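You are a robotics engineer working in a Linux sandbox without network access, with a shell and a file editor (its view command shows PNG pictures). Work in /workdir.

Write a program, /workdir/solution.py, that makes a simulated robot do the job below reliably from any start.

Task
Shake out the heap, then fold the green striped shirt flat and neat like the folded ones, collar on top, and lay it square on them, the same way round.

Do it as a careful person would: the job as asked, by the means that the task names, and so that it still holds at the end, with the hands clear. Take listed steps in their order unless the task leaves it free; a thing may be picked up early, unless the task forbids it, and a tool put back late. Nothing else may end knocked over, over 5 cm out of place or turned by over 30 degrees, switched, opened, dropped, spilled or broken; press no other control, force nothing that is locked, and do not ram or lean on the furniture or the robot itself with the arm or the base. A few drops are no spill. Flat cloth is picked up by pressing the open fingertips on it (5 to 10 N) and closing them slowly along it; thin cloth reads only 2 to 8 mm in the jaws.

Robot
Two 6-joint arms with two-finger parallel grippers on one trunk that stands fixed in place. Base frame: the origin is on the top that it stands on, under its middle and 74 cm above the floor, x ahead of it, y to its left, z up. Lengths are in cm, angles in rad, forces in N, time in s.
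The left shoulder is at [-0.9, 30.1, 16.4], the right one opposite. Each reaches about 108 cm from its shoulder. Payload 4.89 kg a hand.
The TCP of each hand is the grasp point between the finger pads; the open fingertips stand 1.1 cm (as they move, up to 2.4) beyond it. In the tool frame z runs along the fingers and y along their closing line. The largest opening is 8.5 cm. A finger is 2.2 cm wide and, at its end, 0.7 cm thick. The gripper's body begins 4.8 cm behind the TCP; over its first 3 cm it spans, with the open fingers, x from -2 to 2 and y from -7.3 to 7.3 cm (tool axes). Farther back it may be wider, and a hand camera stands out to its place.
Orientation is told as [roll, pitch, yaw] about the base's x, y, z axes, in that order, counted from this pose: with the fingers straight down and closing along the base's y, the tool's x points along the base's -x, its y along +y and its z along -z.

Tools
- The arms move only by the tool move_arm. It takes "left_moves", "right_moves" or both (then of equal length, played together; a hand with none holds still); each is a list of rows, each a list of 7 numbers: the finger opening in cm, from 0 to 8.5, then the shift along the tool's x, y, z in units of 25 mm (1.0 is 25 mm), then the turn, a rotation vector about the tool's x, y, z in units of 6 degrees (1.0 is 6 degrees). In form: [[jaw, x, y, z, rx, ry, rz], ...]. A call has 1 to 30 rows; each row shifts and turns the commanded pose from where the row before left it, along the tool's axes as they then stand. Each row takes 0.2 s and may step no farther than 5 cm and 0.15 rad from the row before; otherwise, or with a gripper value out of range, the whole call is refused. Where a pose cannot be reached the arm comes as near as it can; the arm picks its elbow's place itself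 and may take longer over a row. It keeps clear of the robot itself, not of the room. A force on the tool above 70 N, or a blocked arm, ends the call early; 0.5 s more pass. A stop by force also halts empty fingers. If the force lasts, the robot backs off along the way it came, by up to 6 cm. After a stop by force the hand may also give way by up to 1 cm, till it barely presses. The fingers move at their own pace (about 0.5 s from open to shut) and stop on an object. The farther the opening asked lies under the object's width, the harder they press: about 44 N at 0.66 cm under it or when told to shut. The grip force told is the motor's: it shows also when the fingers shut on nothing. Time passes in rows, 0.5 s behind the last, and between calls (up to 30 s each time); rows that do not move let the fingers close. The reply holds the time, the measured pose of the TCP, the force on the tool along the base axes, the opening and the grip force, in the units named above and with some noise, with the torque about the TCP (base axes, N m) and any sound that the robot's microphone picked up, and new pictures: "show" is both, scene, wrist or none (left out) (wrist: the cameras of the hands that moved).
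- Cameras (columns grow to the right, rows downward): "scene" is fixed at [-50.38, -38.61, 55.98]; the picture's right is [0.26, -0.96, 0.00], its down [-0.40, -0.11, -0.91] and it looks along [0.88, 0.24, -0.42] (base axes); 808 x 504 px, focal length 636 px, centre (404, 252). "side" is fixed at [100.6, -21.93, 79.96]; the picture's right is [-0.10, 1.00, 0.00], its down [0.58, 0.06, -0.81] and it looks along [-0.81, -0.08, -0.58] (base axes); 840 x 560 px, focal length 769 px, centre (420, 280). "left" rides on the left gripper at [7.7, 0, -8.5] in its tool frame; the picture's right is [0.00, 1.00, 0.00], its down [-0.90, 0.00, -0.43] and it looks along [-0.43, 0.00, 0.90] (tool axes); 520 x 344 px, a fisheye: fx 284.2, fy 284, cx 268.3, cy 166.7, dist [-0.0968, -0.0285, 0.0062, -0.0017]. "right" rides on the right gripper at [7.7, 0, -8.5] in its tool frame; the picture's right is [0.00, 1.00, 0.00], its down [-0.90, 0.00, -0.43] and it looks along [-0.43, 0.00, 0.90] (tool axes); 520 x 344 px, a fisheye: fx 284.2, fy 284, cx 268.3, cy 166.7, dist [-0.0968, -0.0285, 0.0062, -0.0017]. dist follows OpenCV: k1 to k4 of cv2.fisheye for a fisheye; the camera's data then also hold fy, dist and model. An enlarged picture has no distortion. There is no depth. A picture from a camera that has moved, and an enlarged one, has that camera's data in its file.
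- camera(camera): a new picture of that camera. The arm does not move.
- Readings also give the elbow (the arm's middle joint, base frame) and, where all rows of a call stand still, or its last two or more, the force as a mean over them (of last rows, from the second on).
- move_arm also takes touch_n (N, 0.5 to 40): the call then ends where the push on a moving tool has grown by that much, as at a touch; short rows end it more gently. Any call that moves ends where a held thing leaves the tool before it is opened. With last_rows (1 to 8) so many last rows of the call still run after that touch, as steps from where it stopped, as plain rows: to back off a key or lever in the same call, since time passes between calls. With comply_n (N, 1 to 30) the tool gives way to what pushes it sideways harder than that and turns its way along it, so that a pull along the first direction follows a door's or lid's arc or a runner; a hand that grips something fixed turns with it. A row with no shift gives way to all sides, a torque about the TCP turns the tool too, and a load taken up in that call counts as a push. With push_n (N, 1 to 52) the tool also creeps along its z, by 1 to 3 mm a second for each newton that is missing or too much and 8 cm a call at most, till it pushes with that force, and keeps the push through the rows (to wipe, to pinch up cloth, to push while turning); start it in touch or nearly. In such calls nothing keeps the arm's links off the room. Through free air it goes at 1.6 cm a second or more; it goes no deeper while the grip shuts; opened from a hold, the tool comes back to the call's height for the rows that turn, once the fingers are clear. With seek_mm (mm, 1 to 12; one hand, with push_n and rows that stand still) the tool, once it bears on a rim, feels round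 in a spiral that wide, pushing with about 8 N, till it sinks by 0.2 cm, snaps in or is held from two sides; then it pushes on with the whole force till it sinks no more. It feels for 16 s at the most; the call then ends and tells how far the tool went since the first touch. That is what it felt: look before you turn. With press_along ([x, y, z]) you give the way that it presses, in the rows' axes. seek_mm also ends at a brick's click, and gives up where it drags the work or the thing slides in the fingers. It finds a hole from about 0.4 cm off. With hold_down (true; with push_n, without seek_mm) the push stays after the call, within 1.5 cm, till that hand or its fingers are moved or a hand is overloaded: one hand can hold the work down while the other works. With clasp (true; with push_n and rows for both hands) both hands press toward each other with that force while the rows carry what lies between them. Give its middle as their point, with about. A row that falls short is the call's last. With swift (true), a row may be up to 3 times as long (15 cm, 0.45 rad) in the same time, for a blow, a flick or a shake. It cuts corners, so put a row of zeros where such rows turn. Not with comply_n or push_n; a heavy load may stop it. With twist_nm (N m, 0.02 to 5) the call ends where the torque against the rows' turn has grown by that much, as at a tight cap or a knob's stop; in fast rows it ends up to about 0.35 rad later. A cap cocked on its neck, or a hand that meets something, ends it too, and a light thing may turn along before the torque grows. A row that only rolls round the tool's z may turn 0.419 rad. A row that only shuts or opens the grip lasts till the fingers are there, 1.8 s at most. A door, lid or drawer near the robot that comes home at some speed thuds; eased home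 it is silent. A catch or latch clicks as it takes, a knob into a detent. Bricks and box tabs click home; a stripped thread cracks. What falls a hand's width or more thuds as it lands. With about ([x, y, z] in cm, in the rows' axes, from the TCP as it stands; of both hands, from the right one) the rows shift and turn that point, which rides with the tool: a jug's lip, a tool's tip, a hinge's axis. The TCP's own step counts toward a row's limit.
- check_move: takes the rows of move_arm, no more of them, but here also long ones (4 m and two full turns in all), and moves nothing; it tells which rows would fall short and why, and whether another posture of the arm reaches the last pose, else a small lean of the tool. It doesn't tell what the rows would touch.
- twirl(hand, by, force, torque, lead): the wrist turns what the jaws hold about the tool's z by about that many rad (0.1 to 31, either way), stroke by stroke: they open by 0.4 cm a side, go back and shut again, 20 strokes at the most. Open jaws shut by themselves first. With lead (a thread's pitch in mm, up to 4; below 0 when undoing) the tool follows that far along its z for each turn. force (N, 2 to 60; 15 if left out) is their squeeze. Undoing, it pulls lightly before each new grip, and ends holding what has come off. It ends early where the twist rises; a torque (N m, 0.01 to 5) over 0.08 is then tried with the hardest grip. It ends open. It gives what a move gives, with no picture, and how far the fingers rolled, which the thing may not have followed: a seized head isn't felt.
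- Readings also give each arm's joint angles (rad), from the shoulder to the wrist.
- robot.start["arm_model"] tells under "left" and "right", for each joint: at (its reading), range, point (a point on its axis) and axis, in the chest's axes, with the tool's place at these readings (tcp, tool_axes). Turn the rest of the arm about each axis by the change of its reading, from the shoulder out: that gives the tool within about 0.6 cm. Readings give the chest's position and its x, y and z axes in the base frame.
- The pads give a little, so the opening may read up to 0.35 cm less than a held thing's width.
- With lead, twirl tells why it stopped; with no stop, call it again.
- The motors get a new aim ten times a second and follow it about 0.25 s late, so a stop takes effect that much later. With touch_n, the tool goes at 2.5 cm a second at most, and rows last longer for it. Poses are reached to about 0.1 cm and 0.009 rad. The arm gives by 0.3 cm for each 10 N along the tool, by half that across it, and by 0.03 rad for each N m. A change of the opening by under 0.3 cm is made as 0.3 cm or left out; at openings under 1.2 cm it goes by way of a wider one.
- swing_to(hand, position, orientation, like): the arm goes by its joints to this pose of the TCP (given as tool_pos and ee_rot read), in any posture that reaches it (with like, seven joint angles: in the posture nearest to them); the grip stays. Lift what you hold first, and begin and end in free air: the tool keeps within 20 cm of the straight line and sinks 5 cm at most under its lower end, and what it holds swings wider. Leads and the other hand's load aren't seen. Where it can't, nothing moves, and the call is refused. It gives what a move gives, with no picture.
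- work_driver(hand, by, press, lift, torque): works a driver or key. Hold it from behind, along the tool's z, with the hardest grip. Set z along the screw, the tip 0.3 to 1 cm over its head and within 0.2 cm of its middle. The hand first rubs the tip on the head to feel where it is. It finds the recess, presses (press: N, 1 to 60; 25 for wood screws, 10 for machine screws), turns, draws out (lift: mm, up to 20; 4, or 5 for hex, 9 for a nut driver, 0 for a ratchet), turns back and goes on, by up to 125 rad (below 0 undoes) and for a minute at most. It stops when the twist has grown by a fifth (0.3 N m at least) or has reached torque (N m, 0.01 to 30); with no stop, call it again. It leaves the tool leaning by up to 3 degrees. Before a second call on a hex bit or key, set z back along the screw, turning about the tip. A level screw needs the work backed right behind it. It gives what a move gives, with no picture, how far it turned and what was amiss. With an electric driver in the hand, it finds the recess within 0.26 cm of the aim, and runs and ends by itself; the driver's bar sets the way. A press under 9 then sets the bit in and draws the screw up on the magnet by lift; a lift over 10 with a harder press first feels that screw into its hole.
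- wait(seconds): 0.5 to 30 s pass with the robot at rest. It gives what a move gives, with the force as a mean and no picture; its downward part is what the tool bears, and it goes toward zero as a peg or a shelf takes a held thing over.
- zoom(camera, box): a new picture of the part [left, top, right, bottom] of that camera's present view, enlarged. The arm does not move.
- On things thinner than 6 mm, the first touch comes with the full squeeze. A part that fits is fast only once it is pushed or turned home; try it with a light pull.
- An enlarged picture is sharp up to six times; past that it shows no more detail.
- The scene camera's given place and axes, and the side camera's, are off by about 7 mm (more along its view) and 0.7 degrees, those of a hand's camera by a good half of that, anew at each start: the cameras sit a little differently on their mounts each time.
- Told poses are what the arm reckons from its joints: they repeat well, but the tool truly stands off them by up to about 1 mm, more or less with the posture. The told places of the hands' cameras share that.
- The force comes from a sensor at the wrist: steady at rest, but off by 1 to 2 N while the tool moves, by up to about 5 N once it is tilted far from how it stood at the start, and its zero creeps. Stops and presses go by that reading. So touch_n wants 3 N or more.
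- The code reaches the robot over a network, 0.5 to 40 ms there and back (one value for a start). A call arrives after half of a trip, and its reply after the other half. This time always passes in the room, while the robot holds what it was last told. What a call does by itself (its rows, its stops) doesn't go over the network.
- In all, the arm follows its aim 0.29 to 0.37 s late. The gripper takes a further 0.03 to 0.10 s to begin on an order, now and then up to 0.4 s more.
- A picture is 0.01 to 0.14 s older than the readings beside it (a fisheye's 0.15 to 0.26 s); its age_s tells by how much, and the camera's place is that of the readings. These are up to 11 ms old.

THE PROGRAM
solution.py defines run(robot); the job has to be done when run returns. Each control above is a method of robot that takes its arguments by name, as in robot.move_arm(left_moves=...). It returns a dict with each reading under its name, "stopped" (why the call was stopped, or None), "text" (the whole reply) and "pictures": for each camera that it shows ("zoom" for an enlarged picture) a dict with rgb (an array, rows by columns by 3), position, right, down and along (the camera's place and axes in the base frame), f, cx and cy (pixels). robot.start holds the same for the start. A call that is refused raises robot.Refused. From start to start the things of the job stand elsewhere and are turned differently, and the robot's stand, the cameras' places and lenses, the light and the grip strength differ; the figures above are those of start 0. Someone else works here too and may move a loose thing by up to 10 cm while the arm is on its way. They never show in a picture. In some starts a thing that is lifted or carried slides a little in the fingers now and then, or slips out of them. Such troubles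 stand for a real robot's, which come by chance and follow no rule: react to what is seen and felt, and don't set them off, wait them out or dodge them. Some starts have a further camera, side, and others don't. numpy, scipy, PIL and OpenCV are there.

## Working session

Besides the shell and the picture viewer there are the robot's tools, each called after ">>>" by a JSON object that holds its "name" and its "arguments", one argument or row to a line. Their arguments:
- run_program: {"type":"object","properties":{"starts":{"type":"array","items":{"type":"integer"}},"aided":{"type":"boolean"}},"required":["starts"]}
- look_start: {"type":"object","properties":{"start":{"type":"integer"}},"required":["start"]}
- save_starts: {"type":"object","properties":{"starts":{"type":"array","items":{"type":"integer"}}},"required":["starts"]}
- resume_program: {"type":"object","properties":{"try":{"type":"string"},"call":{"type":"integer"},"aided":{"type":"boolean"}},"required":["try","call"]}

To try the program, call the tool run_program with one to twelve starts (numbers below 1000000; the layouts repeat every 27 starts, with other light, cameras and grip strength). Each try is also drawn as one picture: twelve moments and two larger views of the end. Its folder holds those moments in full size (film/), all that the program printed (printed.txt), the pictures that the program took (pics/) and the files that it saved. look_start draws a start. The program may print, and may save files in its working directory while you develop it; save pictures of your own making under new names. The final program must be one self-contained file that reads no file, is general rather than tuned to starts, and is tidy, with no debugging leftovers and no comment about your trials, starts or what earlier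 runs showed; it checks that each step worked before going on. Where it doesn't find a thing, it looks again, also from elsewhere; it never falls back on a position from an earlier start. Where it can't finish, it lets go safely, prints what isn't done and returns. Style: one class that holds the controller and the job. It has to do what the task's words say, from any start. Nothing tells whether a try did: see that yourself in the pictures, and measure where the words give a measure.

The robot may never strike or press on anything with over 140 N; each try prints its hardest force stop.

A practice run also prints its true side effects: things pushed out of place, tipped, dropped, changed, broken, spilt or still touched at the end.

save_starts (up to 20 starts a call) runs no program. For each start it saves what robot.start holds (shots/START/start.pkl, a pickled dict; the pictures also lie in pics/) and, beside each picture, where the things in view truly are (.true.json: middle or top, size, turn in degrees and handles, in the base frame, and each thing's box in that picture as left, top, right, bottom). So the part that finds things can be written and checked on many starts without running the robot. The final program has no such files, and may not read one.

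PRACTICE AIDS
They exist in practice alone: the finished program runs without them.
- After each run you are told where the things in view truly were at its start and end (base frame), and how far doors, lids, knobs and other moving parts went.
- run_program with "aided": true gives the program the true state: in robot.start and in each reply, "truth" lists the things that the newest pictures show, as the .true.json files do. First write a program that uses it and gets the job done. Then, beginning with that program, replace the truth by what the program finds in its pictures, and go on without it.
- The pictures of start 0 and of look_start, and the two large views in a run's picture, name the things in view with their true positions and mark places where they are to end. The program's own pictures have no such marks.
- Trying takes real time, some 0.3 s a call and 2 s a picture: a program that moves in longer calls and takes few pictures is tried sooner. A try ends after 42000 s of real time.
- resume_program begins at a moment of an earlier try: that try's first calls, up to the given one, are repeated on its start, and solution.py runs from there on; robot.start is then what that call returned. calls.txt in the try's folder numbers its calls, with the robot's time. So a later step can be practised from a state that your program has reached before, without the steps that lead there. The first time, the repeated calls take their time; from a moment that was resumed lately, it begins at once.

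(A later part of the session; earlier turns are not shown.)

```bash
cd /workdir; cat src/a_geometry.py src/b_vision.py
```

```text
"""Shake out a striped shirt, fold it and lay it on the pile of folded ones.

The shirt is lifted by two tips of the heap, shaken and laid down. It is taken again by the hem and spread face up.
Each side is tucked under along an outer stripe. Then both hands pinch the strip across its middle and lay it, doubled,
on the pile. A look from above after every step decides what comes next. Lengths are in cm, angles in rad.
"""
import itertools
from types import SimpleNamespace

import cv2
import numpy as np
from scipy import ndimage, optimize
from scipy.spatial.transform import Rotation

# The robot. The left arm is the mirror image of the right one.
HANDS = ("left", "right")
UP = np.array([0.0, 0.0, 1.0])
TOOL_DOWN = np.diag([-1.0, 1.0, -1.0])
MIRROR = {"left": np.array([1.0, -1.0, 1.0]), "right": np.ones(3)}
BASE = np.array([6.0, -42.0, 16.39])
UPPER_ARM, FOREARM, WRIST_SIDE, WRIST_LINK, TOOL_LENGTH, ARM_SIDE = 42.5, 39.2, 12.7, 10.0, 24.2, 13.4
JOINT_LOW = np.array([-2.9, -1.6, 0.33, -1.08, 0.3, -2.97])
JOINT_HIGH = np.array([2.9, 1.9, 2.8, 4.7, 2.84, 2.97])
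CAMERA, SURVEY, MIDDLE = np.array([7.7, 0.0, -8.5]), np.array([40.0, -22.0, 52.0]), np.array([30.0, 0.0])
# Capsules: base, shoulder, upper arm, elbow, forearm, three wrist links, camera, knuckles, fingers.
RADII = np.array([9.5, 9.0, 8.0, 8.0, 5.0, 4.7, 4.7, 4.5, 2.7, 2.3, 1.9])
POST = np.array([[[0, 0, 0], [0, 0, 4]], [[-9, 0, 10], [8, 0, 10]], [[0, 0, 10], [-16, 0, 80]]], float)
POST_RADII = np.array([5.0, 3.0, 3.0])


def vec(*a):
    return np.array(a, float)


def dot(a, b):
    return (a * b).sum(-1)


def unit(a):
    return a / (np.linalg.norm(a, axis=-1, keepdims=True) + 1e-9)


def heading(angle):
    return np.stack([np.cos(angle), np.sin(angle)], -1)


def bearing(d):
    return np.arctan2(d[..., 1], d[..., 0])


def wrap(angle):
    return (angle + np.pi) % (2 * np.pi) - np.pi


def at(xy, z):
    xy = np.asarray(xy, float)[..., :2]
    return np.concatenate([xy, np.broadcast_to(np.asarray(z, float)[..., None], xy.shape[:-1] + (1,))], -1)


def turned(v, axis, angle):
    c, s = np.cos(angle)[..., None], np.sin(angle)[..., None]
    return v * c + np.cross(axis, v) * s + axis * dot(axis, v)[..., None] * (1 - c)


def tip_reach(jaw):
    """How far the fingertips stand beyond the TCP at this opening."""
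    return 2.4 - 5.7 * (1 - np.sqrt(1 - ((np.asarray(jaw) / 2 - 0.52) / 5.7) ** 2))


def tool_axes(azimuth, lean=0.0, roll=0.0, flip=1.0):
    """Fingers down and closing along the azimuth; lean tilts about the closing line, roll moves the wrist along it."""
    azimuth, lean, roll, flip = np.broadcast_arrays(*(np.asarray(a, float) for a in (azimuth, lean, roll, flip)))
    y = at(heading(azimuth), 0.0)
    ridge = np.cross(UP, y)
    z = turned(turned(-UP + 0 * y, y, lean), ridge, roll)
    y = turned(y, ridge, roll) * flip[..., None]
    return np.stack([np.cross(y, z), y, z], -1)


def inverse(hand, p, R):
    """Joint angles (elbow up) for TCP poses, and how far each pose is inside the arm's range."""
    m = MIRROR[hand]
    p, tx, tz = np.broadcast_arrays(p * m, R[..., 0] * m, R[..., 2] * m)
    w3 = p - TOOL_LENGTH * tz - BASE
    r = np.hypot(w3[..., 0], w3[..., 1])
    q1 = wrap(bearing(w3) - np.arcsin(np.clip(ARM_SIDE / r, -1, 1)))
    f = at(heading(q1), 0.0)
    side = np.cross(UP, f)
    pitch = np.arctan2(-dot(tz, f), -tz[..., 2])
    e = np.cos(pitch)[..., None] * f - np.sin(pitch)[..., None] * UP
    w1 = w3 - WRIST_LINK * e
    a, b = dot(w1, f), w1[..., 2]
    c3 = (a * a + b * b - UPPER_ARM ** 2 - FOREARM ** 2) / (2 * UPPER_ARM * FOREARM)
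    q3 = np.arccos(np.clip(c3, -1, 1))
    q2 = np.arctan2(a, b) - np.arctan2(FOREARM * np.sin(q3), UPPER_ARM + FOREARM * np.cos(q3))
    q5 = np.arccos(np.clip(dot(tz, side), -1, 1))
    q6 = np.arctan2(dot(tx, np.cross(e, tz)), -dot(tx, e))
    q = np.stack([q1, q2, q3, q2 + q3 - pitch, q5, q6], -1)
    room = np.minimum(30 * np.minimum(q - JOINT_LOW, JOINT_HIGH - q).min(-1), r - ARM_SIDE - 2.5)
    return q, room


def forward(hand, q):
    """TCP position, tool axes and the end points of the capsules around the links."""
    q1, q2, q3, q4, q5, q6 = (q[..., i:i + 1] for i in range(6))
    f = at(heading(q[..., 0]), 0.0)
    side = np.cross(UP, f)
    b = BASE + 0 * f
    elbow = b + UPPER_ARM * (np.sin(q2) * f + np.cos(q2) * UP)
    w1 = elbow + FOREARM * (np.sin(q2 + q3) * f + np.cos(q2 + q3) * UP) + (ARM_SIDE - WRIST_SIDE) * side
    pitch = q2 + q3 - q4
    e = np.cos(pitch) * f - np.sin(pitch) * UP
    w2 = w1 + WRIST_SIDE * side
    w3 = w2 + WRIST_LINK * e
    tz = -(np.sin(pitch) * f + np.cos(pitch) * UP) * np.sin(q5) + side * np.cos(q5)
    tx = -e * np.cos(q6) + np.cross(e, tz) * np.sin(q6)
    ty = np.cross(tz, tx)
    p = w3 + TOOL_LENGTH * tz
    ends = [(b - 14 * UP, b + UP), (b, b + 14.5 * side), (b + 13.8 * side, elbow + 13.8 * side),
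            (elbow + 14.5 * side, elbow + side), (elbow + 0.7 * side, w1), (w1 - 1.5 * side, w2),
            (w2 - 1.5 * e, w3), (w3 - 1.5 * tz, p - 11 * tz), (p - 9 * tz + 7 * tx, p - 10 * tz - 5 * tx),
            (p - 5.5 * tz - 3.5 * ty, p - 5.5 * tz + 3.5 * ty), (p - 5 * tz, p + tz)]
    m = MIRROR[hand]
    tx, tz = tx * m, tz * m
    return p * m, np.stack([tx, np.cross(tz, tx), tz], -1), np.stack([np.stack(c, -2) for c in ends], -3) * m


def capsule_gap(a, ra, b, rb):
    """Smallest gap between two sets of capsules (..., n, 2, 3)."""
    a, b = a[..., :, None, :, :].astype(np.float32), b[..., None, :, :, :].astype(np.float32)
    mul = lambda x, y: np.einsum("...i,...i->...", x, y)
    u, v, w = a[..., 1, :] - a[..., 0, :], b[..., 1, :] - b[..., 0, :], a[..., 0, :] - b[..., 0, :]
    uu, uv, vv, uw, vw = mul(u, u), mul(u, v), mul(v, v), mul(u, w), mul(v, w)
    s = np.clip((uv * vw - vv * uw) / (uu * vv - uv * uv + 1e-2), 0, 1)
    t = np.clip((uv * s + vw) / (vv + 1e-6), 0, 1)
    s = np.clip((uv * t - uw) / (uu + 1e-6), 0, 1)
    d = w + s[..., None] * u - t[..., None] * v
    return (np.sqrt(mul(d, d)) - ra[:, None] - rb).min((-1, -2))


def self_gap(links):
    """Gap of one arm to its own shoulder and to the post."""
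    return np.minimum(capsule_gap(links[..., 6:, :, :], RADII[6:], links[..., :3, :, :], RADII[:3]),
                      capsule_gap(links[..., 3:, :, :], RADII[3:], POST, POST_RADII))


def mutual_gap(a, b):
    return capsule_gap(a, RADII, b, RADII)


def left_of(d):
    return np.stack([-d[..., 1], d[..., 0]], -1)


def place(frame, uv):
    """Points given along and across a frame (origin, axis), in the base frame."""
    uv = np.asarray(uv, float)
    return frame[0] + uv[..., :1] * frame[1] + uv[..., 1:] * left_of(frame[1])


def local(frame, xy):
    d = xy[..., :2] - frame[0]
    return np.stack([dot(d, frame[1]), dot(d, left_of(frame[1]))], -1)


def outside(frame, half, xy):
    """How far points lie outside a rectangle; below zero inside it."""
    return (np.abs(local(frame, xy)) - half).max(-1)


def excess(x):
    return np.clip(x, 0, None)


def ring(centre, radius):
    return centre + radius * heading(np.arange(6) * np.pi / 3)


# The shirt: u runs from the hem to the collar, v across. Frames of folded shirts stand in their middle.
LENGTH, AREA, SIDE_FOLD, HALF_FOLD = 42.8, 1500.0, 8.9, 20.4
STRIPE_FROM, STRIPE_TO, STRIPE_PITCH, STRIPE_WIDTH = 3.6, 33.4, 5.93, 3.2
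FOLDED, BOARD, PILE_TOP = vec(11.2, 9.1), vec(13.5, 11.3), 5.0
CELL = 0.25


def grid(u0, u1, v0, v1, step):
    return np.stack(np.meshgrid(np.arange(u0, u1, step), np.arange(v0, v1, step), indexing="ij"), -1)


def front_print(u, v):
    """1 where the shirt's front is white, -1 where it is green, 0 on the number."""
    stripe = (np.abs(np.abs(v) % STRIPE_PITCH - STRIPE_PITCH / 2) < STRIPE_WIDTH / 2) & (np.abs(v) < 2 * STRIPE_PITCH)
    white = stripe & (u > STRIPE_FROM) & (u < STRIPE_TO)
    return np.where((np.abs(v) < 1.4) & (np.abs(u - 25.5) < 3.8), 0.5, 2.0 * white - 1)


def pattern(uv, **layers):
    """Sample points with a weight for each layer of a top view; a perfect match scores 1."""
    total = sum(np.abs(w).sum() for w in layers.values())
    return SimpleNamespace(uv=uv.reshape(-1, 2), layers={k: w.ravel() / total for k, w in layers.items()})


def front_pattern(open_sides):
    """The shirt face up, with these sides spread out and the others tucked under."""
    uv = grid(1.25, 40.5, -19.75, 20, 0.5)
    u, v = uv[..., 0], np.abs(uv[..., 1])
    spread = np.isin(np.sign(uv[..., 1]), open_sides)
    inside = np.where(v < 7, 1, 0.5 * (spread & (v < 15) & (u < 36)))
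    around = np.where(spread, (v > 17) & (u < 22), (v > 10) & (v < 14))
    return pattern(uv, tone=front_print(u, v) * inside, cloth=-0.5 * around)


def hem_pattern():
    uv = grid(-3.75, 12, -19.75, 20, 0.5)
    u, v = uv[..., 0], np.abs(uv[..., 1])
    inside, around = (u > 0.8) & (v < 14.8), (u < -0.8) | (v > 17)
    return pattern(uv, cloth=inside * np.where((u < 4) | (v > 11.5), 1, 0.1) - 1.0 * around,
                   tone=-1.0 * (inside & (u < 2.5)))


def folded_pattern():
    uv = grid(-13.75, 14, -11.75, 12, 0.5)
    u, v = uv[..., 0], uv[..., 1]
    inside, around = (np.abs(u + 1) < 9.5) & (np.abs(v) < 8.3), (np.abs(uv) > FOLDED + 0.9).any(-1)
    return pattern(uv, tone=front_print(u + STRIPE_TO - 1.0, v) * inside, cloth=-1.0 * around)


FRONTS = {sides: front_pattern(sides) for sides in ((1, -1), (1,), (-1,), ())}
HEM, PACKAGE = hem_pattern(), folded_pattern()


def project(picture, points):
    d = points - np.asarray(picture["position"])
    x, y, z = (d @ np.asarray(picture[k]) for k in ("right", "down", "along"))
    r = np.hypot(x, y) + 1e-9
    angle = np.arctan2(r, z)
    if picture.get("model") == "fisheye":
        radius = angle * np.polyval([*picture["dist"][::-1], 1], angle ** 2)
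    else:
        radius = np.tan(np.minimum(angle, 1.2))
    scale = np.where(angle < 1.2, radius, 99) / r
    return picture["cx"] + picture["f"] * x * scale, picture["cy"] + picture.get("fy", picture["f"]) * y * scale


def top_view(picture, centre, half, z, cell=CELL):
    """The picture drawn on the level plane at height z and sorted by colour."""
    xy = centre + grid(-half, half, -half, half, cell)
    u, v = project(picture, at(xy, z))
    rgb = cv2.remap(cv2.GaussianBlur(picture["rgb"], (0, 0), 0.7), u.astype(np.float32), v.astype(np.float32),
                    cv2.INTER_LINEAR)
    r, g, b = np.moveaxis(np.log(rgb + 3.0), -1, 0)
    green = ndimage.binary_opening((g - r > 0.22) & (g > b), iterations=int(0.3 / cell) + 1)
    level = np.median(g[green]) if green.any() else np.inf
    white = ~green & (np.abs(r - b) < 0.32) & (g > level - 0.1) & (ndimage.distance_transform_edt(~green) * cell < 4)
    if white.any():
        white &= r - b < np.median((r - b)[white]) + 0.17
    view = SimpleNamespace(xy=xy, cell=cell, z=z, eye=np.asarray(picture["position"], float), warmth=r - b, light=r,
                           green=green, white=white)
    return keep_only(view, ndimage.binary_fill_holes(ndimage.binary_opening(green | white, iterations=2)))


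def keep_only(view, mask):
    view.mask, view.points = mask, view.xy[mask]
    view.cloth = 2.0 * mask - 1
    view.tone = (1.0 * view.white - view.green) * mask
    return view


def area(view):
    return len(view.points) * view.cell ** 2


def seen_at(view, z):
    """Where the view's lines of sight cross another height."""
    return view.eye[:2] + (view.xy - view.eye[:2]) * (view.eye[2] - z) / (view.eye[2] - view.z)


def blobs(view, least):
    """Connected pieces of cloth with at least so much green in them, the largest first."""
    labels, n = ndimage.label(view.mask)
    area = np.bincount(labels[view.green & view.mask], minlength=n + 1) * view.cell ** 2
    return [labels == k for k in np.argsort(-area) if k and area[k] >= least]


def sample(view, layer, xy):
    return ndimage.map_coordinates(layer, np.moveaxis((xy - view.xy[0, 0]) / view.cell, -1, 0), order=1, mode="nearest")


def agreement(view, shape, frame):
    xy = place(frame, shape.uv)
    return sum(sample(view, getattr(view, name), xy) @ w for name, w in shape.layers.items())


def match(view, shape):
    """The frame in which a pattern fits the view best, and its score."""
    skip = int(round(0.5 / view.cell))
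    maps = {name: getattr(view, name)[::skip, ::skip].astype(np.float32) for name in shape.layers}
    middle = shape.uv.mean(0)
    reach = int(np.linalg.norm(shape.uv - middle, axis=1).max() * 2) + 2
    found = []
    for angle in np.radians(np.arange(0, 360, 5)):
        cells = np.round(2 * place((0, heading(angle)), shape.uv - middle)).astype(int) + reach
        score = 0
        for name, w in shape.layers.items():
            kernel = np.zeros((2 * reach + 1,) * 2, np.float32)
            np.add.at(kernel, tuple(cells.T), w)
            score = score + cv2.filter2D(maps[name], -1, kernel, borderType=cv2.BORDER_REPLICATE)
        i, j = np.unravel_index(score.argmax(), score.shape)
        found.append((score[i, j], *view.xy[i * skip, j * skip], 20 * angle))

    def frame(x):
        return place((x[:2], heading(x[2] / 20)), -middle), heading(x[2] / 20)

    x = np.array(max(found)[1:])
    best = optimize.minimize(lambda x: -agreement(view, shape, frame(x)), x, method="Nelder-Mead",
                             options=dict(initial_simplex=x + np.vstack([np.zeros(3), 0.6 * np.eye(3)]), xatol=0.03))
    return frame(best.x), -best.fun


def on_stripe(view, frame, u, v):
    """Where the point (u, v) of the shirt lies, corrected by the stripes next to it."""
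    near = np.clip(u, STRIPE_FROM + 3, STRIPE_TO - 3)
    uv = grid(near - 2.5, near + 2.6, v - 4.5, v + 4.6, 0.25)
    shifts = np.arange(-2, 2.1, 0.1)
    scores = [(sample(view, view.tone, place(frame, uv + (0, s))) * front_print(uv[..., 0], uv[..., 1])).mean()
              for s in shifts]
    return place(frame, (u, v + shifts[np.argmax(scores - 0.02 * shifts ** 2)]))


def farthest_tips(points):
    """Pairs of far apart corners of an outline, the farthest first."""
    hull = cv2.convexHull(points.astype(np.float32))[:, 0].astype(float)
    pairs = []
    for pair in sorted(itertools.combinations(hull, 2), key=lambda p: -np.linalg.norm(p[0] - p[1])):
        pair = np.array(pair)
        if all(min(np.abs(pair - p).max(), np.abs(pair[::-1] - p).max()) > 4 for p in pairs):
            pairs.append(pair)
    return pairs[:6]


def inside_tip(points, tip, depth):
    """A point this far in from a tip of the cloth, in the middle of the cloth there."""
    return tip + depth * unit(points[np.linalg.norm(points - tip, axis=1) < 2 * depth].mean(0) - tip)


def fit_table(views):
    """The rectangle that best covers the wood colour around the robot: its frame and half sizes."""
    xy, vote = views[0].xy, -0.002
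    for view in views:
        seen = (view.warmth > 0.35) & (view.light > 3.8)
        wood = np.percentile(view.warmth[seen & (np.linalg.norm(xy - (20, 0), axis=-1) < 30)], 60)
        shades = np.clip(100 * view.warmth[seen], 0, 100 * wood).astype(np.uint8)
        limit = cv2.threshold(shades, 0, 1, cv2.THRESH_OTSU)[0] / 100
        vote = vote + seen * np.clip(np.minimum(view.warmth - limit, wood + 0.35 - view.warmth), -0.1, 0.1)
    edges, best = np.arange(-130, 131), (-np.inf,)
    for angle in np.radians(np.arange(0, 90, 1.0)):
        u, v = local((0, heading(angle)), xy).reshape(-1, 2).T
        votes = np.histogram2d(u, v, (edges, edges), weights=vote.ravel())[0]
        box = np.array([[110, 150], [110, 150]])
        for k in (0, 1) * 4:
            total = np.r_[0, np.moveaxis(votes, k, 0)[:, slice(*box[1 - k])].sum(1).cumsum()]
            box[k] = total[:126].argmin(), 135 + total[135:].argmax()
        score = total[box[1, 1]] - total[box[1, 0]]
        if score > best[0]:
            best = score, (place((0, heading(angle)), edges[box].mean(1)), heading(angle)), np.diff(box).ravel() / 2
    return best[1:]
```

```bash
cd /workdir; cat src/c_tracks.py
```

```text
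# The four ways to handle the shirt. jaw and push: the pinch. closing: its direction against the line between the hands,
# swivels: other directions that will do. length: what hangs below the hands. path: how far short of their ends and how
# high the hands are as they lay it down. tilt and toe: how far the wrists lean ahead and apart, firm: how much that
# matters. speed: cm a row.
SHAKE = SimpleNamespace(jaw=3.5, push=6, closing=np.pi / 2, swivels=np.radians([0, 45, -45, 90]), length=29,
                        path=[(33, 45), (33, 34), (33, 30), (12, 9), (1.5, 3), (0, 1.5)], tilt=0.26, toe=([0], [0]), firm=0.3,
                        stiff=0, speed=4.6, span=39, inset=2.0)
SPREAD = SimpleNamespace(jaw=3.0, push=6, closing=0.0, swivels=np.radians([0, 30, -30]), length=41,
                         path=[(46, 50), (46, 42), (16.5, 12.5), (1.5, 3), (0, 1.5)], tilt=0.2, toe=([0], [0]), firm=1.5,
                         stiff=0, speed=4.3, grip=(1.0, 13.2))
TUCK = SimpleNamespace(jaw=3.0, push=6, closing=np.pi / 2, swivels=np.radians([0, 20, -20]), length=0, tilt=0.52, toe=([0], [0]),
                       firm=3.0, stiff=0, speed=2.5, grips=np.array([[1.5, 8.0], [38.0, 8.0]]), reach=(7.0, 12.0), pull=1.5)
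STACK = SimpleNamespace(jaw=3.5, push=8, closing=np.pi / 2, swivels=np.radians([0, 20, -20]), length=21,
                        path=[(25, 27), (25, 21), (19, 18), (9.5, 11), (4.5, 6.3), (1.5, 3), (0, 1.5)], tilt=0.52, toe=([0], [0]),
                        firm=1.5, stiff=2, speed=3.0, side=6.3, inset=1.2)

# The tilts (lean, roll) that a hand may take along a track, and the cost of what cannot be done.
TILTS = np.radians([(a, b) for a in range(-60, 61, 15) for b in range(-60, 61, 15) if np.hypot(a, b) < 62])
CAN_PINCH = (TILTS[:, 1] == 0) & (np.abs(TILTS[:, 0]) < 0.8)
PINCH_COST = 16 * TILTS[:, 0] ** 4
TILT_CHANGE = ((TILTS[:, None] - TILTS) ** 2).sum(-1)
BARRED = 1e3
ELBOW_ROOM = 17.0
MAST = vec(-5, 0)


def crowding(gap):
    return 0.05 * np.clip(3 - gap, 0, 3) ** 2 + (gap < 0) * (BARRED - 30 * gap)


def hand_track(style, grips, floor, keys, turns, onward, hang=0):
    """Fingertip points of the hands: above the grips, on them, through the keys and away."""
    points, angles, hang_key = [at(grips, floor + 10), at(grips, floor)], [0.0, 0.0], 1
    ahead = np.sin(style.tilt) * onward
    for i, (key, turn) in enumerate(zip([*keys, keys[-1] + 8 * UP], [*turns, turns[-1]])):
        n = int(np.linalg.norm(key - points[-1], axis=-1).max() / 14) + 2
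        points += list(np.linspace(points[-1], key, n)[1:])
        angles += list(np.linspace(angles[-1], turn, n)[1:])
        if i == hang:
            hang_key = len(points) - 1
    points = np.array(points)
    wrist, weight = np.zeros((len(points), 2)), np.full(len(points), 0.25)
    wrist[-4:], weight[1], weight[-2] = ahead, 2.5, style.firm
    if getattr(style, "early", 0):
        wrist[3:] = np.sin(style.early) * left_of(unit(points[3:, 1, :2] - points[3:, 0, :2])) * np.sign(left_of(points[-1, 1, :2] - points[-1, 0, :2]) @ onward)
        weight[3:] = style.firm
    toe = np.interp(points[:, 0, 2], *style.toe) * (np.arange(len(points)) >= hang_key) * (np.arange(len(points)) < len(points) - 1)
    azimuth = bearing(grips[-1] - grips[0]) + style.closing + np.array(angles)
    return SimpleNamespace(style=style, points=points, azimuth=azimuth, wrist=wrist, weight=weight, hang=hang_key, toe=toe)


def pinch_track(style, grips):
    return hand_track(style, grips, 0.3, [at(grips, 6.0)], [0.0], np.zeros(2))


def lay_track(style, grips, floor, ends, onward, base=0.0, slack=0.0, bulge=0.0):
    """Lift the cloth, take it round the mast and lay it out behind the hands as they sink onward to the ends."""
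    back, top = style.path[0][0], base + style.path[0][1]
    start = ends - back * onward
    here, there = grips.mean(0) - MAST, start.mean(0) - MAST
    turn = wrap(bearing(ends[-1] - ends[0]) - bearing(grips[-1] - grips[0]))
    first = bearing(grips[-1] - grips[0])
    if abs(turn) > 2.4 and np.sin(first + turn / 2) * (np.sin(first) + np.sin(first + turn)) < 0:
        turn -= 2 * np.pi * np.sign(turn)
    f = np.linspace(0, 1, int(max(np.linalg.norm(there - here) / 12, abs(turn) / 0.45)) + 2)[:, None]
    radius = (1 - f) * np.linalg.norm(here) + f * np.linalg.norm(there) + bulge * np.sin(np.pi * f)
    middle = MAST + radius * heading((1 - f) * bearing(here) + f * bearing(there))[:, 0]
    span = (1 - f) * np.linalg.norm(grips[-1] - grips[0]) + f * (np.linalg.norm(ends[-1] - ends[0]) - slack)
    half = span / 2 * heading(first + f * turn)[:, 0]
    keys = [at(grips, floor + 5), *at(np.stack([middle - half, middle + half], 1)[:, :len(grips)], top)]
    turns, hang = [0.0, *(f[:, 0] * turn)], len(keys) - 1
    sinking = style.path[0 if slack else 1:]
    keys += [at(ends - b * onward, base + z) for b, z in sinking]
    return hand_track(style, grips, floor, keys, turns + [turn] * len(sinking), onward, hang)


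def tuck_track(grips, outward, reach):
    """Lift a fold line in over the shirt till the flap hangs, then set it back down on the flap."""
    reach = np.asarray(reach, float)
    keys = [at(grips - (back * reach + more)[:, None] * outward, up * reach + over) for back, more, up, over in
            ((0.4, 0, 0.4, 1), (1, 1, 1, 2), (1, 1.5, 1, -0.5), (0.5, 1, 0.5, 0.5), (0, 1, 0, 2.2),
             (0, -TUCK.pull, 0, 1.6))]
    return hand_track(TUCK, grips, 0.3, keys, [0.0] * len(keys), outward)


def effort(*pairs):
    """A rough cost of reaching pairs of points in turn, each hand keeping to its own end of the pairs."""
    costs = []
    for order in (1, -1):
        cost = 0
        for pair in pairs:
            pair = pair[..., ::order, :]
            r = np.linalg.norm(pair - [(BASE * MIRROR[hand])[:2] for hand in HANDS], axis=-1)
            cost = cost + (excess(27 - r) ** 2 / 64 + excess(r - 76) ** 2 / 80 + excess(8 - pair[..., 0]) / 12).sum(-1)
            cost = cost + 4 * excess(0.3 - unit(pair[..., 0, :] - pair[..., 1, :])[..., 1]) ** 2
        costs.append(cost)
    return np.minimum(*costs)


def cheapest(choices, other=None):
    """The cheapest run of tilts through a hand's choices, clear of the other arm's links if they are given."""
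    cost = choices.cost
    if other is not None:
        cost, open_ = cost.copy(), np.nonzero(cost < BARRED)
        cost[open_] += 0.5 * crowding(mutual_gap(choices.links[open_], other[open_[1]]))
    total, came_from = cost[:, 0], []
    for n in range(1, cost.shape[1]):
        onward = total[:, None] + choices.step[:, n - 1]
        came_from.append(onward.argmin(-1))
        total = onward.min(-1) + cost[:, n]
    layer, last = np.unravel_index(total.argmin(), total.shape)
    tilts = [last]
    for before in came_from[::-1]:
        tilts.insert(0, before[layer, tilts[0]])
    n = np.arange(len(tilts))
    own = choices.cost[layer, n, tilts].sum() + choices.step[layer, n[:-1], tilts[1:], tilts[:-1]].sum()
    return SimpleNamespace(cost=own, total=total.min(), layer=choices.layers[layer],
                           **{name: getattr(choices, name)[layer, n, tilts] for name in ("p", "R", "q", "links")})
```

```bash
cd /workdir; cat src/d_job.py | head -420
```

```text
class ShirtFolder:
    """Moves the two arms and does the job."""

    def __init__(self, robot):
        self.robot, self.state = robot, dict(robot.start)
        self.jaw = {hand: min(8.5, self.state[f"{hand}_width"]) for hand in HANDS}
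        self.table = self.pile = self.outline = None
        self.random = np.random.default_rng(0)

    # Readings and motion

    def pose(self, hand):
        turn = Rotation.from_euler("xyz", self.state[f"{hand}_ee_rot"]).as_matrix()
        return np.array(self.state[f"{hand}_tool_pos"], float), turn @ TOOL_DOWN

    def joints(self, hand):
        return np.delete(np.array(self.state[f"{hand}_joint angles"], float), 2)

    def holds(self, hand):
        return self.jaw[hand] == 0 and self.state[f"{hand}_width"] > 0.1

    def send(self, rows, **options):
        self.state.update(self.robot.move_arm(**{f"{hand}_moves": r for hand, r in rows.items()}, **options))
        self.jaw.update({hand: r[-1][0] for hand, r in rows.items()})

    def follow(self, ways, step=4.6, turn=0.138, jaws=None, **options):
        """Play the poses (positions, axes) of the hands together; False if they did not get to the last."""
        jaws = {**self.jaw, **(jaws or {})}
        count = len(next(iter(ways.values()))[0])
        path = {hand: [self.pose(hand)] for hand in ways}
        for i, pace in enumerate(np.broadcast_to(step, count)):
            moves = {hand: (*path[hand][-1], p[i] - path[hand][-1][0],
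                            Rotation.from_matrix(path[hand][-1][1].T @ R[i]).as_rotvec())
                     for hand, (p, R) in ways.items()}
            n = int(max(max(np.linalg.norm(d) / pace, np.linalg.norm(w) / turn) for _, _, d, w in moves.values())) + 1
            for hand, (p, R, d, w) in moves.items():
                path[hand] += [(p + f * d, R @ Rotation.from_rotvec(f * w).as_matrix()) for f in np.arange(1, n + 1) / n]
        scale = 3 if options.get("swift") else 1
        for first in range(1, len(next(iter(path.values()))), 30):
            goals = {hand: poses[first:first + 30] for hand, poses in path.items()}
            self.send({hand: self.rows(hand, poses, jaws[hand], scale) for hand, poses in goals.items()}, **options)
            if self.state["stopped"] or any(np.linalg.norm(self.pose(h)[0] - g[-1][0]) > 2.5 for h, g in goals.items()):
                return False
        return True

    def rows(self, hand, poses, jaw, scale):
        (p, R), rows = self.pose(hand), []
        for goal, axes in poses:
            d, w = R.T @ (goal - p), Rotation.from_matrix(R.T @ axes).as_rotvec()
            d *= min(1, 4.98 * scale / (np.linalg.norm(d) + 1e-9))
            w *= min(1, 0.1495 * scale / (np.linalg.norm(w) + 1e-9))
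            rows.append([float(jaw), *(d / 2.5).tolist(), *(w / np.radians(6)).tolist()])
            p, R = p + R @ d, R @ Rotation.from_rotvec(w).as_matrix()
        return rows

    def travel(self, goal, jaws=None):
        """Take the empty hands through free air to these joint angles."""
        for _ in range(3):
            corners = self.route(goal)
            q = np.vstack([np.linspace(a, b, 120) for a, b in zip(corners, corners[1:])])
            poses = {hand: forward(hand, q[:, k])[:2] for k, hand in enumerate(HANDS)}
            rows = np.max([np.maximum(np.linalg.norm(np.diff(p, axis=0), axis=1) / 4.3,
                                      Rotation.from_matrix(R[:-1].transpose(0, 2, 1) @ R[1:]).magnitude() / 0.128)
                           for p, R in poses.values()], 0).cumsum()
            i = [*np.searchsorted(rows, np.linspace(0, rows[-1], int(rows[-1]) + 2)[1:-1]), -1, -1]
            if self.follow({hand: (p[i], R[i]) for hand, (p, R) in poses.items()}, 4.95, 0.149, jaws):
                return
        raise RuntimeError("an arm is held up")

    # Planning

    def ground(self, xy, margin=3.0):
        if self.pile is None:
            return np.zeros(xy.shape[:-1])
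        return (PILE_TOP + 0.5) * (outside(self.pile, BOARD, xy) < margin)

    def clearance(self, xy):
        """How far places on the table are from its edges, from the pile and from the robot's feet."""
        feet = [np.linalg.norm(xy - (BASE * m)[:2], axis=-1) - 8 for m in MIRROR.values()]
        return np.min([-outside(*self.table, xy), outside(self.pile, BOARD, xy), np.linalg.norm(xy, axis=-1) - 7, *feet], 0)

    def room(self, hand, q):
        """How clear an arm is of itself, the table, the pile and the room around the table, and its links."""
        links = forward(hand, q)[2]
        ends = links[..., 3:10, :, :]
        height = (ends[..., 2] - self.ground(ends)).min(-1) - (7, 4.5, 4, 4, 4, 2.3, 1.5)
        beyond = (outside(*self.table, ends).max(-1) + RADII[3:10]).max(-1) if self.table else 0 * q[..., 0]
        return np.min([self_gap(links), height.min(-1), 40 * (q[..., 1] + 0.5), ELBOW_ROOM - beyond], 0), links

    def parks(self, hand):
        """Postures in which an idle arm can wait, and their links."""
        now = self.joints(hand)
        q = np.array([now] + [[a, b, c, b + c, 1.57, now[5] / 2] for a in (-1.7, -1.3, -0.9, -0.5, 0, 0.5)
                              for b, c in ((0, 1.35), (0.35, 0.9))])
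        gap, links = self.room(hand, q)
        usable = (gap > 0) & (links[:, -1, 1, 2] > 14)
        return q[usable], links[usable]

    def route(self, goal):
        """Corners of a free way for both arms in joint space, found by growing a tree from either end."""
        ends = np.array([[self.joints(hand) for hand in HANDS], [goal.get(hand, self.joints(hand)) for hand in HANDS]])
        floors = [min(13, forward(hand, ends[:, k])[2][:, 8:, :, 2].min() - 1.5) for k, hand in enumerate(HANDS)]

        def gap(q):
            gaps, links = zip(*(self.room(hand, q[..., k, :]) for k, hand in enumerate(HANDS)))
            heights = [arm[..., 8:, :, 2].min((-1, -2)) - floor for arm, floor in zip(links, floors)]
            return np.min([*gaps, *heights, mutual_gap(*links)])

        def free(a, b):
            return gap(np.linspace(a, b, int(np.abs((b - a) * (1, 1, 1, 0.6, 0.6, 0.3)).max() / 0.06) + 2)) >= least

        least = min(1.0, gap(ends) - 0.3)
        if free(*ends):
            return list(ends)
        trees = [[[end]] for end in ends]
        for n in range(1500):
            q = ends[0] + self.random.random((2, 1)) * (ends[1] - ends[0]) - (0, 0.1, 0.2, 0.3, 0, 0)
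            q += self.random.normal(0, min(0.8, 0.15 + 0.01 * n), (2, 6)) * (1, 0.6, 0.6, 0.6, 0.5, 0.3)
            q = np.clip(q, JOINT_LOW, JOINT_HIGH)
            if gap(q) < least + 1 or min(inverse(h, *forward(h, q[k])[:2])[1] for k, h in enumerate(HANDS)) < 0:
                continue
            joined = []
            for tree in trees:
                nearest = min(tree, key=lambda branch: np.abs(branch[-1] - q).sum())
                branch = next((b for b in (tree[0], nearest) if free(b[-1], q)), None)
                if branch:
                    tree.append(branch + [q])
                    joined.append(branch)
            if len(joined) == 2:
                return joined[0] + [q] + joined[1][::-1]
        raise RuntimeError("there is no free way for the arms")

    def choices(self, hand, track, k, layers):
        """Every tilt of a hand at every key of a track, for each layer (swivel, flip), with its cost."""
        R = tool_axes(track.azimuth[:, None] + layers[:, :1, None], TILTS[:, 0] + (1 - 2 * k) * track.toe[:, None], TILTS[:, 1], layers[:, 1:, None])
        p = track.points[:, k, None] - tip_reach(0) * R[..., 2]
        q, gap = inverse(hand, p, R)
        gap[:, :2, ~CAN_PINCH] = -9
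        live = (gap > 0).any(2).all(1)
        if not live.any():
            return None
        layers, R, p, q, gap = layers[live], R[live], p[live], q[live], gap[live]
        reached, links = gap > 0, np.zeros(gap.shape + (len(RADII), 2, 3), np.float32)
        room, links[reached] = self.room(hand, q[reached])
        gap[reached] = np.minimum(gap[reached], room)
        cost = crowding(gap) + track.weight[:, None] * ((R[..., :2, 2] + track.wrist[:, None]) ** 2).sum(-1)
        cost[:, 0] += PINCH_COST + 2.5 * np.abs(layers[:, :1]) + 0.03 * np.abs(q[:, 0, :, 5] - self.joints(hand)[5])
        jump = np.abs(q[:, 1:, :, None, ::5] - q[:, :-1, None, :, ::5]).max(-1)
        step = 0.5 * TILT_CHANGE + BARRED * ((jump > 1.2) | (TILT_CHANGE > 0.35))
        step[:, 0] += BARRED * (TILT_CHANGE > 0)
        step += track.style.stiff * np.abs(TILTS[:, None, 0] - TILTS[:, 0])
        return SimpleNamespace(layers=layers, p=p, R=R, q=q, links=links, cost=cost, step=step)

    def plan_with(self, track, layers):
        """The poses along a track for these hands (each with its layers), or None."""
        choices, ways, park = [], [], {}
        for k, hand in enumerate(layers):
            choices.append(self.choices(hand, track, k, layers[hand]))
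            ways.append(choices[-1] and cheapest(choices[-1]))
            if not ways[-1] or ways[-1].cost > BARRED / 2:
                return None
        if len(ways) == 1:
            idle = next(hand for hand in HANDS if hand not in layers)
            q, links = self.parks(idle)
            j = mutual_gap(ways[0].links, links[:, None]).min(1).argmax()
            park[idle], other = q[j], np.broadcast_to(links[j], ways[0].links.shape)
        else:
            for k in (0, 1, 0, 1) if mutual_gap(ways[0].links, ways[1].links).min() < 3 else ():
                ways[k] = cheapest(choices[k], ways[1 - k].links)
                if k and ways[k].total < BARRED / 2:
                    break
            other = ways[1].links
        cost = sum(way.cost for way in ways) + crowding(mutual_gap(ways[0].links, other)).sum()
        if cost > BARRED / 2:
            return None
        gaps, links = zip(*(self.halfway(hand, way) for hand, way in zip(layers, ways)))
        worst = min(np.min(gaps), mutual_gap(links[0], other[1:] if park else links[1]).min())
        if worst < -1.5:
            return None
        cost += 4 * excess(-worst)
        return SimpleNamespace(cost=cost + self.snagging(track, ways[0].links, other), track=track, park=park,
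                               ways=dict(zip(layers, ways)))

    def halfway(self, hand, way):
        """The arm's room and links midway between the keys."""
        u, _, v = np.linalg.svd(way.R[1:] + way.R[:-1])
        q, gap = inverse(hand, (way.p[1:] + way.p[:-1]) / 2, u @ v)
        room, links = self.room(hand, q)
        return np.minimum(gap + 1, room), links

    def snagging(self, track, *arms):
        """The cost of hanging cloth that brushes the robot or is held beyond the table."""
        top = np.concatenate([track.points, track.points.mean(1, keepdims=True)], 1)[2:-2]
        cloth = np.stack([top - UP, at(top, np.clip(top[..., 2] - track.style.length - 2, 0, None))], -2)
        gaps = [capsule_gap(cloth, np.full(top.shape[1], 3.0), arm[2:-2, :5], RADII[:5]) for arm in arms]
        gaps.append(capsule_gap(cloth, np.full(top.shape[1], 3.0), POST, POST_RADII))
        return 0.08 * excess(-np.min(gaps, 0)).sum() + 0.02 * excess(outside(*self.table, top)).sum()

    def plan(self, track):
        """The best plan for a track with either hand at either end, or None."""
        plans = []
        for swivels in filter(len, (track.style.swivels[:1], track.style.swivels[1:])):
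            swivels = {track.style.swivels[0], *swivels}
            layers = np.array([(swivel, flip) for swivel in swivels for flip in (1, -1)])
            for hands in itertools.permutations(HANDS, track.points.shape[1]):
                plans.append(self.plan_with(track, dict.fromkeys(hands, layers)))
            if any(plan and plan.cost < 6 for plan in plans):
                break
        return min(filter(None, plans), key=lambda plan: plan.cost, default=None)

    def places(self, footprint):
        """Frames all over the table, and how badly a footprint (u, v, clearance, weight), mirrored in v, fits there."""
        xy = grid(-10, 80, -70, 71, 3.0).reshape(-1, 2)
        xy, axes = xy[self.clearance(xy) > 5], heading(np.radians(np.arange(0, 360, 15)))
        frames = np.repeat(xy, len(axes), 0)[:, None], np.tile(axes, (len(xy), 1))[:, None]
        footprint = np.vstack([footprint, np.multiply(footprint, (1, -1, 1, 1))])
        return frames, excess(footprint[:, 2] - self.clearance(place(frames, footprint[:, :2]))) @ footprint[:, 3]

    def best_place(self, frames, misfit, guess, tracks, tries=150):
        """The plan for the first of the tracks that a frame gives, at the frame where all of them go best."""
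        guess, found = misfit + guess, []
        for _ in range(tries):
            i = guess.argmin()
            if len(found) == 6 or found and guess[i] > min(cost for cost, _ in found):
                break
            frame = frames[0][i, 0], frames[1][i, 0]
            alike = (np.linalg.norm(frames[0][:, 0] - frame[0], axis=1) < 7) & (frames[1][:, 0] @ frame[1] > 0.95)
            guess[alike] += 4
            guess[i] = np.inf
            wanted = tracks(frame)
            plans = list(itertools.takewhile(bool, map(self.plan, wanted)))
            if len(plans) == len(wanted):
                plans[0].frame = frame
                found.append((misfit[i] + 0.5 * sum(plan.cost for plan in plans), plans[0]))
        return min(found, key=lambda f: f[0], default=(0, None))[1]

    # Seeing

    def look(self, points, z=0.0):
        """A picture from above in which neither arm nor fingers hide these points."""
        middle, best = (points.min(0) + points.max(0)) / 2, (np.inf,)
        offsets = np.vstack([np.zeros(2), 14 * heading(np.arange(6) * np.pi / 3)])
        eyes = np.repeat([at(middle + offset, height) for offset in offsets for height in (58, 48)], 12, 0)
        aim = Rotation.from_rotvec(np.cross(-UP, unit(at(middle, z) - eyes))).as_matrix()
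        R = aim @ tool_axes(np.arange(len(eyes)) * np.pi / 6, 0.26)
        sight = np.stack(np.broadcast_arrays(eyes[:, None], at(points, z)), -2)
        x, y, depth = np.einsum("npi,nij->jnp", unit(sight[..., 1, :] - sight[..., 0, :]), R)
        pitch = np.arctan2(-x, depth)
        unseen = excess(-0.1 - pitch) + excess(pitch - np.where(np.abs(y) < 0.22, 0.9, 0.6))
        for hand, idle in (HANDS, HANDS[::-1]):
            q, gap = inverse(hand, eyes - R @ CAMERA, R)
            room, links = self.room(hand, q)
            parks, parked = self.parks(idle)
            own = np.minimum(capsule_gap(sight[:, :, None], np.zeros(1), links[:, None, :6], RADII[:6]),
                             capsule_gap(sight[:, :, None], np.zeros(1), POST, POST_RADII))
            other = capsule_gap(sight[:, None, :, None], np.zeros(1), parked[:, None], RADII)
            cost = (BARRED * (np.minimum(gap, room) < 1) + 12 * unseen.sum(1) + 0.4 * np.clip(2 - own, 0, 6).sum(1)
                    + 0.1 * np.linalg.norm(eyes[:, :2] - middle, axis=1) + 0.25 * np.abs(q - self.joints(hand)).max(1))
            cost = (cost[:, None] + BARRED * (mutual_gap(links[:, None], parked) < 2)
                    + 0.4 * np.clip(4 - other, 0, 8).sum(2) + 0.2 * np.abs(parks - self.joints(idle)).max(1))
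            i, j = np.unravel_index(cost.argmin(), cost.shape)
            if cost[i, j] < best[0]:
                best = cost[i, j], hand, {hand: q[i], idle: parks[j]}
        if best[0] >= BARRED:
            return self.look(points + 0.2 * (MIDDLE - middle), z)
        self.travel(best[2], dict.fromkeys(HANDS, 8.5))
        return self.picture(best[1])

    def picture(self, hand):
        return self.robot.camera(camera=hand)["pictures"][hand]

    def lookouts(self):
        """Places spread over the table, from which to look for a thing that is missing."""
        frame, half = self.table
        return sorted(place(frame, half * [(0, 0), (0.5, 0.5), (0.5, -0.5), (-0.5, 0.5), (-0.5, -0.5)]),
                      key=lambda xy: np.linalg.norm(xy - MIDDLE))

    def survey(self):
        """Find the table, the pile and roughly the heap."""
        self.travel({hand: inverse(hand, SURVEY * MIRROR[hand], tool_axes(np.pi / 2, 0.44))[0] for hand in HANDS})
        pictures = [self.picture(hand) for hand in HANDS]
        self.table = fit_table([top_view(picture, MIDDLE, 90, 0, 1.0) for picture in pictures])
        frame, score = max((match(top_view(p, vec(25, 0), 55, PILE_TOP, 0.5), PACKAGE) for p in pictures),
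                           key=lambda found: found[1])
        self.pile = frame
        if score < 0.75:
            self.find_pile()
        heaps = [view.points.mean(0) for view in map(self.shirt_in, pictures) if view]
        self.outline = ring(np.mean(heaps, 0) if heaps else MIDDLE, 15)

    def find_pile(self, shirt=None):
        """Measure the pile from above, leaving out the frame of a shirt that lies near it."""
        for spot in [self.pile[0], *self.lookouts()]:
            for _ in range(2):
                view = top_view(self.look(ring(spot, 15), PILE_TOP), spot, 36, PILE_TOP)
                if shirt:
                    keep_only(view, view.mask & (outside(shirt, vec(22, 10), seen_at(view, 1.0)) > 0))
                frame, score = match(view, PACKAGE)
                if score > 0.72 and np.linalg.norm(frame[0] - spot) < 6:
                    self.pile = frame
                    return
                if score < 0.55:
                    break
                spot = frame[0]
        raise RuntimeError("the pile is not to be found")

    def shirt_in(self, picture):
        """The top view of the shirt alone, or None if the picture does not show it."""
        centre = MIDDLE
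        for half, cell in ((70, 0.5), (36, CELL)):
            view = top_view(picture, centre, half, 0.5, cell)
            pile = np.minimum(*(outside(self.pile, FOLDED, xy) for xy in (view.xy, seen_at(view, PILE_TOP))))
            pieces = blobs(keep_only(view, view.mask & (pile > 1.5) & (outside(*self.table, view.xy) < 12)), 50)
            if not pieces:
                return None
            points = keep_only(view, pieces[0]).points
            centre = (points.min(0) + points.max(0)) / 2
        return view

    def find_shirt(self):
        """The top view of the shirt from straight above it."""
        for outline in [self.outline] + [ring(spot, 25) for spot in self.lookouts()]:
            for _ in range(3):
                picture = self.look(outline)
                frame, score = match(top_view(picture, self.pile[0], 28, PILE_TOP, 0.5), PACKAGE)
                if score > 0.75 and 2.5 < np.linalg.norm(frame[0] - self.pile[0]) < 13:
                    self.pile = frame
                view = self.shirt_in(picture)
                if view is None:
                    break
                self.outline = view.points[(view.points @ heading(np.arange(8) * np.pi / 4).T).argmax(0)]
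                if np.abs(self.outline.min(0) + self.outline.max(0) - outline.min(0) - outline.max(0)).max() < 18:
                    return view
                outline = self.outline
        raise RuntimeError("the shirt is not to be found")

    # Handling cloth

    def pinch(self, plan, toward=None):
        """Press the open fingertips on the cloth and close them along it; True if every hand has cloth."""
        style, ways = plan.track.style, plan.ways
        self.travel({**plan.park, **{hand: way.q[0] for hand, way in ways.items()}}, dict.fromkeys(ways, style.jaw))
        over = {hand: way.p[1] + 1.1 * abs(way.R[1][2, 0]) * UP + (tip_reach(0) - tip_reach(style.jaw)) * way.R[1][:, 2]
                for hand, way in ways.items()}
        rest = {hand: self.state[f"{hand}_contact_force"][2] for hand in ways}
        if not self.follow({hand: ([over[hand] + 2 * UP, over[hand] + 0.6 * UP], [way.R[1]] * 2)
                            for hand, way in ways.items()}, step=[4.6, 1]):
            return False
        for _ in range(4):
            self.send({hand: [[style.jaw, 0, 0, 0, 0, 0, 0]] * 4 for hand in ways}, push_n=style.push)
            if all(self.state[f"{hand}_contact_force"][2] - rest[hand] > 0.55 * style.push for hand in ways):
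                break
        openings, rows = [*np.arange(style.jaw - 0.8, 1.0, -0.8), 0, 0], {}
        for hand in ways:
            aside = 0 if toward is None else self.pose(hand)[1][:2, 1] @ toward(self.pose(hand)[0][:2])
            aside *= (style.jaw / 2 - 0.3) / 2.5 / (len(openings) - 1)
            rows[hand] = [[float(jaw), 0.12 * (-1) ** k, float(aside * (k > 0)), -0.01, 0, 0, 0]
                          for k, jaw in enumerate(openings)]
        self.send(rows)
        return all(map(self.holds, ways))

    def carry(self, plan, keys, **options):
        """Take the hands through keys of a plan. Returns the keys that are left if a hand loses the cloth."""
        keys, holding = list(keys), [hand for hand in plan.ways if self.holds(hand)]
        while keys:
            if self.follow({hand: (way.p[keys], way.R[keys]) for hand, way in plan.ways.items()}, **options):
                return []
            away = sum(np.linalg.norm(way.p[keys] - self.pose(hand)[0], axis=1) for hand, way in plan.ways.items())
            keys = keys[away.argmin() + 1:]
            if not all(map(self.holds, holding)):
                break
        return keys

    def let_go(self, plan, key=-1):
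        """Open the fingers, draw them out of the cloth and go to a key of the plan."""
        ways, jaws = {}, {}
        for hand, way in plan.ways.items():
            p, R = self.pose(hand)
            ways[hand] = [p - back * R[:, 2] for back in (0.3, 0.6, 0.9, 3)] + [way.p[key]], [R] * 4 + [way.R[key]]
            jaws[hand] = min(8.5, max(2.5, self.state[f"{hand}_width"] + 1.8))
        self.follow(ways, 3.5, jaws=jaws)

    def take(self, plan, toward=None):
        """Pinch the cloth and bring it to where it hangs; False, with empty hands, if that fails."""
        if not self.pinch(plan, toward):
            self.let_go(plan, 0)
            return False
        keys = range(2, plan.track.hang + 1)
        left = self.carry(plan, keys, step=4.8 if plan.track.style.length else plan.track.style.speed)
        if all(map(self.holds, plan.ways)):
            return True
        if plan.track.style is STACK:
            self.carry(plan, range(keys.stop - len(left) - 1, 1, -1))
            self.let_go(plan, 0)
        else:
            self.lay(plan, keys.stop - len(left))
        return False

    def lay(self, plan, first=None):
        """Lay the cloth down along the rest of the plan and let go."""
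        keys = range(first or plan.track.hang + 1, len(plan.track.points) - 1)
        while keys:
            keys = self.carry(plan, keys, step=plan.track.style.speed)
        self.let_go(plan)

    # The job

    def shake_out(self, view):
        """Lift the shirt by two tips, stretch and shake it and lay it down; False if there is no way to."""
        frames, misfit = self.places([(13, 20, 3, 1), (0, 17, 0, 0.2), (-8, 17, 1, 0.6), (-15, 17, 2, 1.5),
                                      (-15, 0, 2, 1), (-20, 15, 0, 0.2)])
        pairs = farthest_tips(view.points)
        for tips in pairs[self.shakes % 2:] + pairs[:1]:
            grips = np.array([inside_tip(view.points, tip, SHAKE.inset) for tip in tips])
            floor = 0.3 + self.ground(grips, 0.5)
            apart = np.linalg.norm(grips[1] - grips[0])
            widest = max(SHAKE.span, apart)
            safe = min(widest, apart * (0.5 + 0.5 * np.sqrt(max(1, AREA / area(view)))))
```

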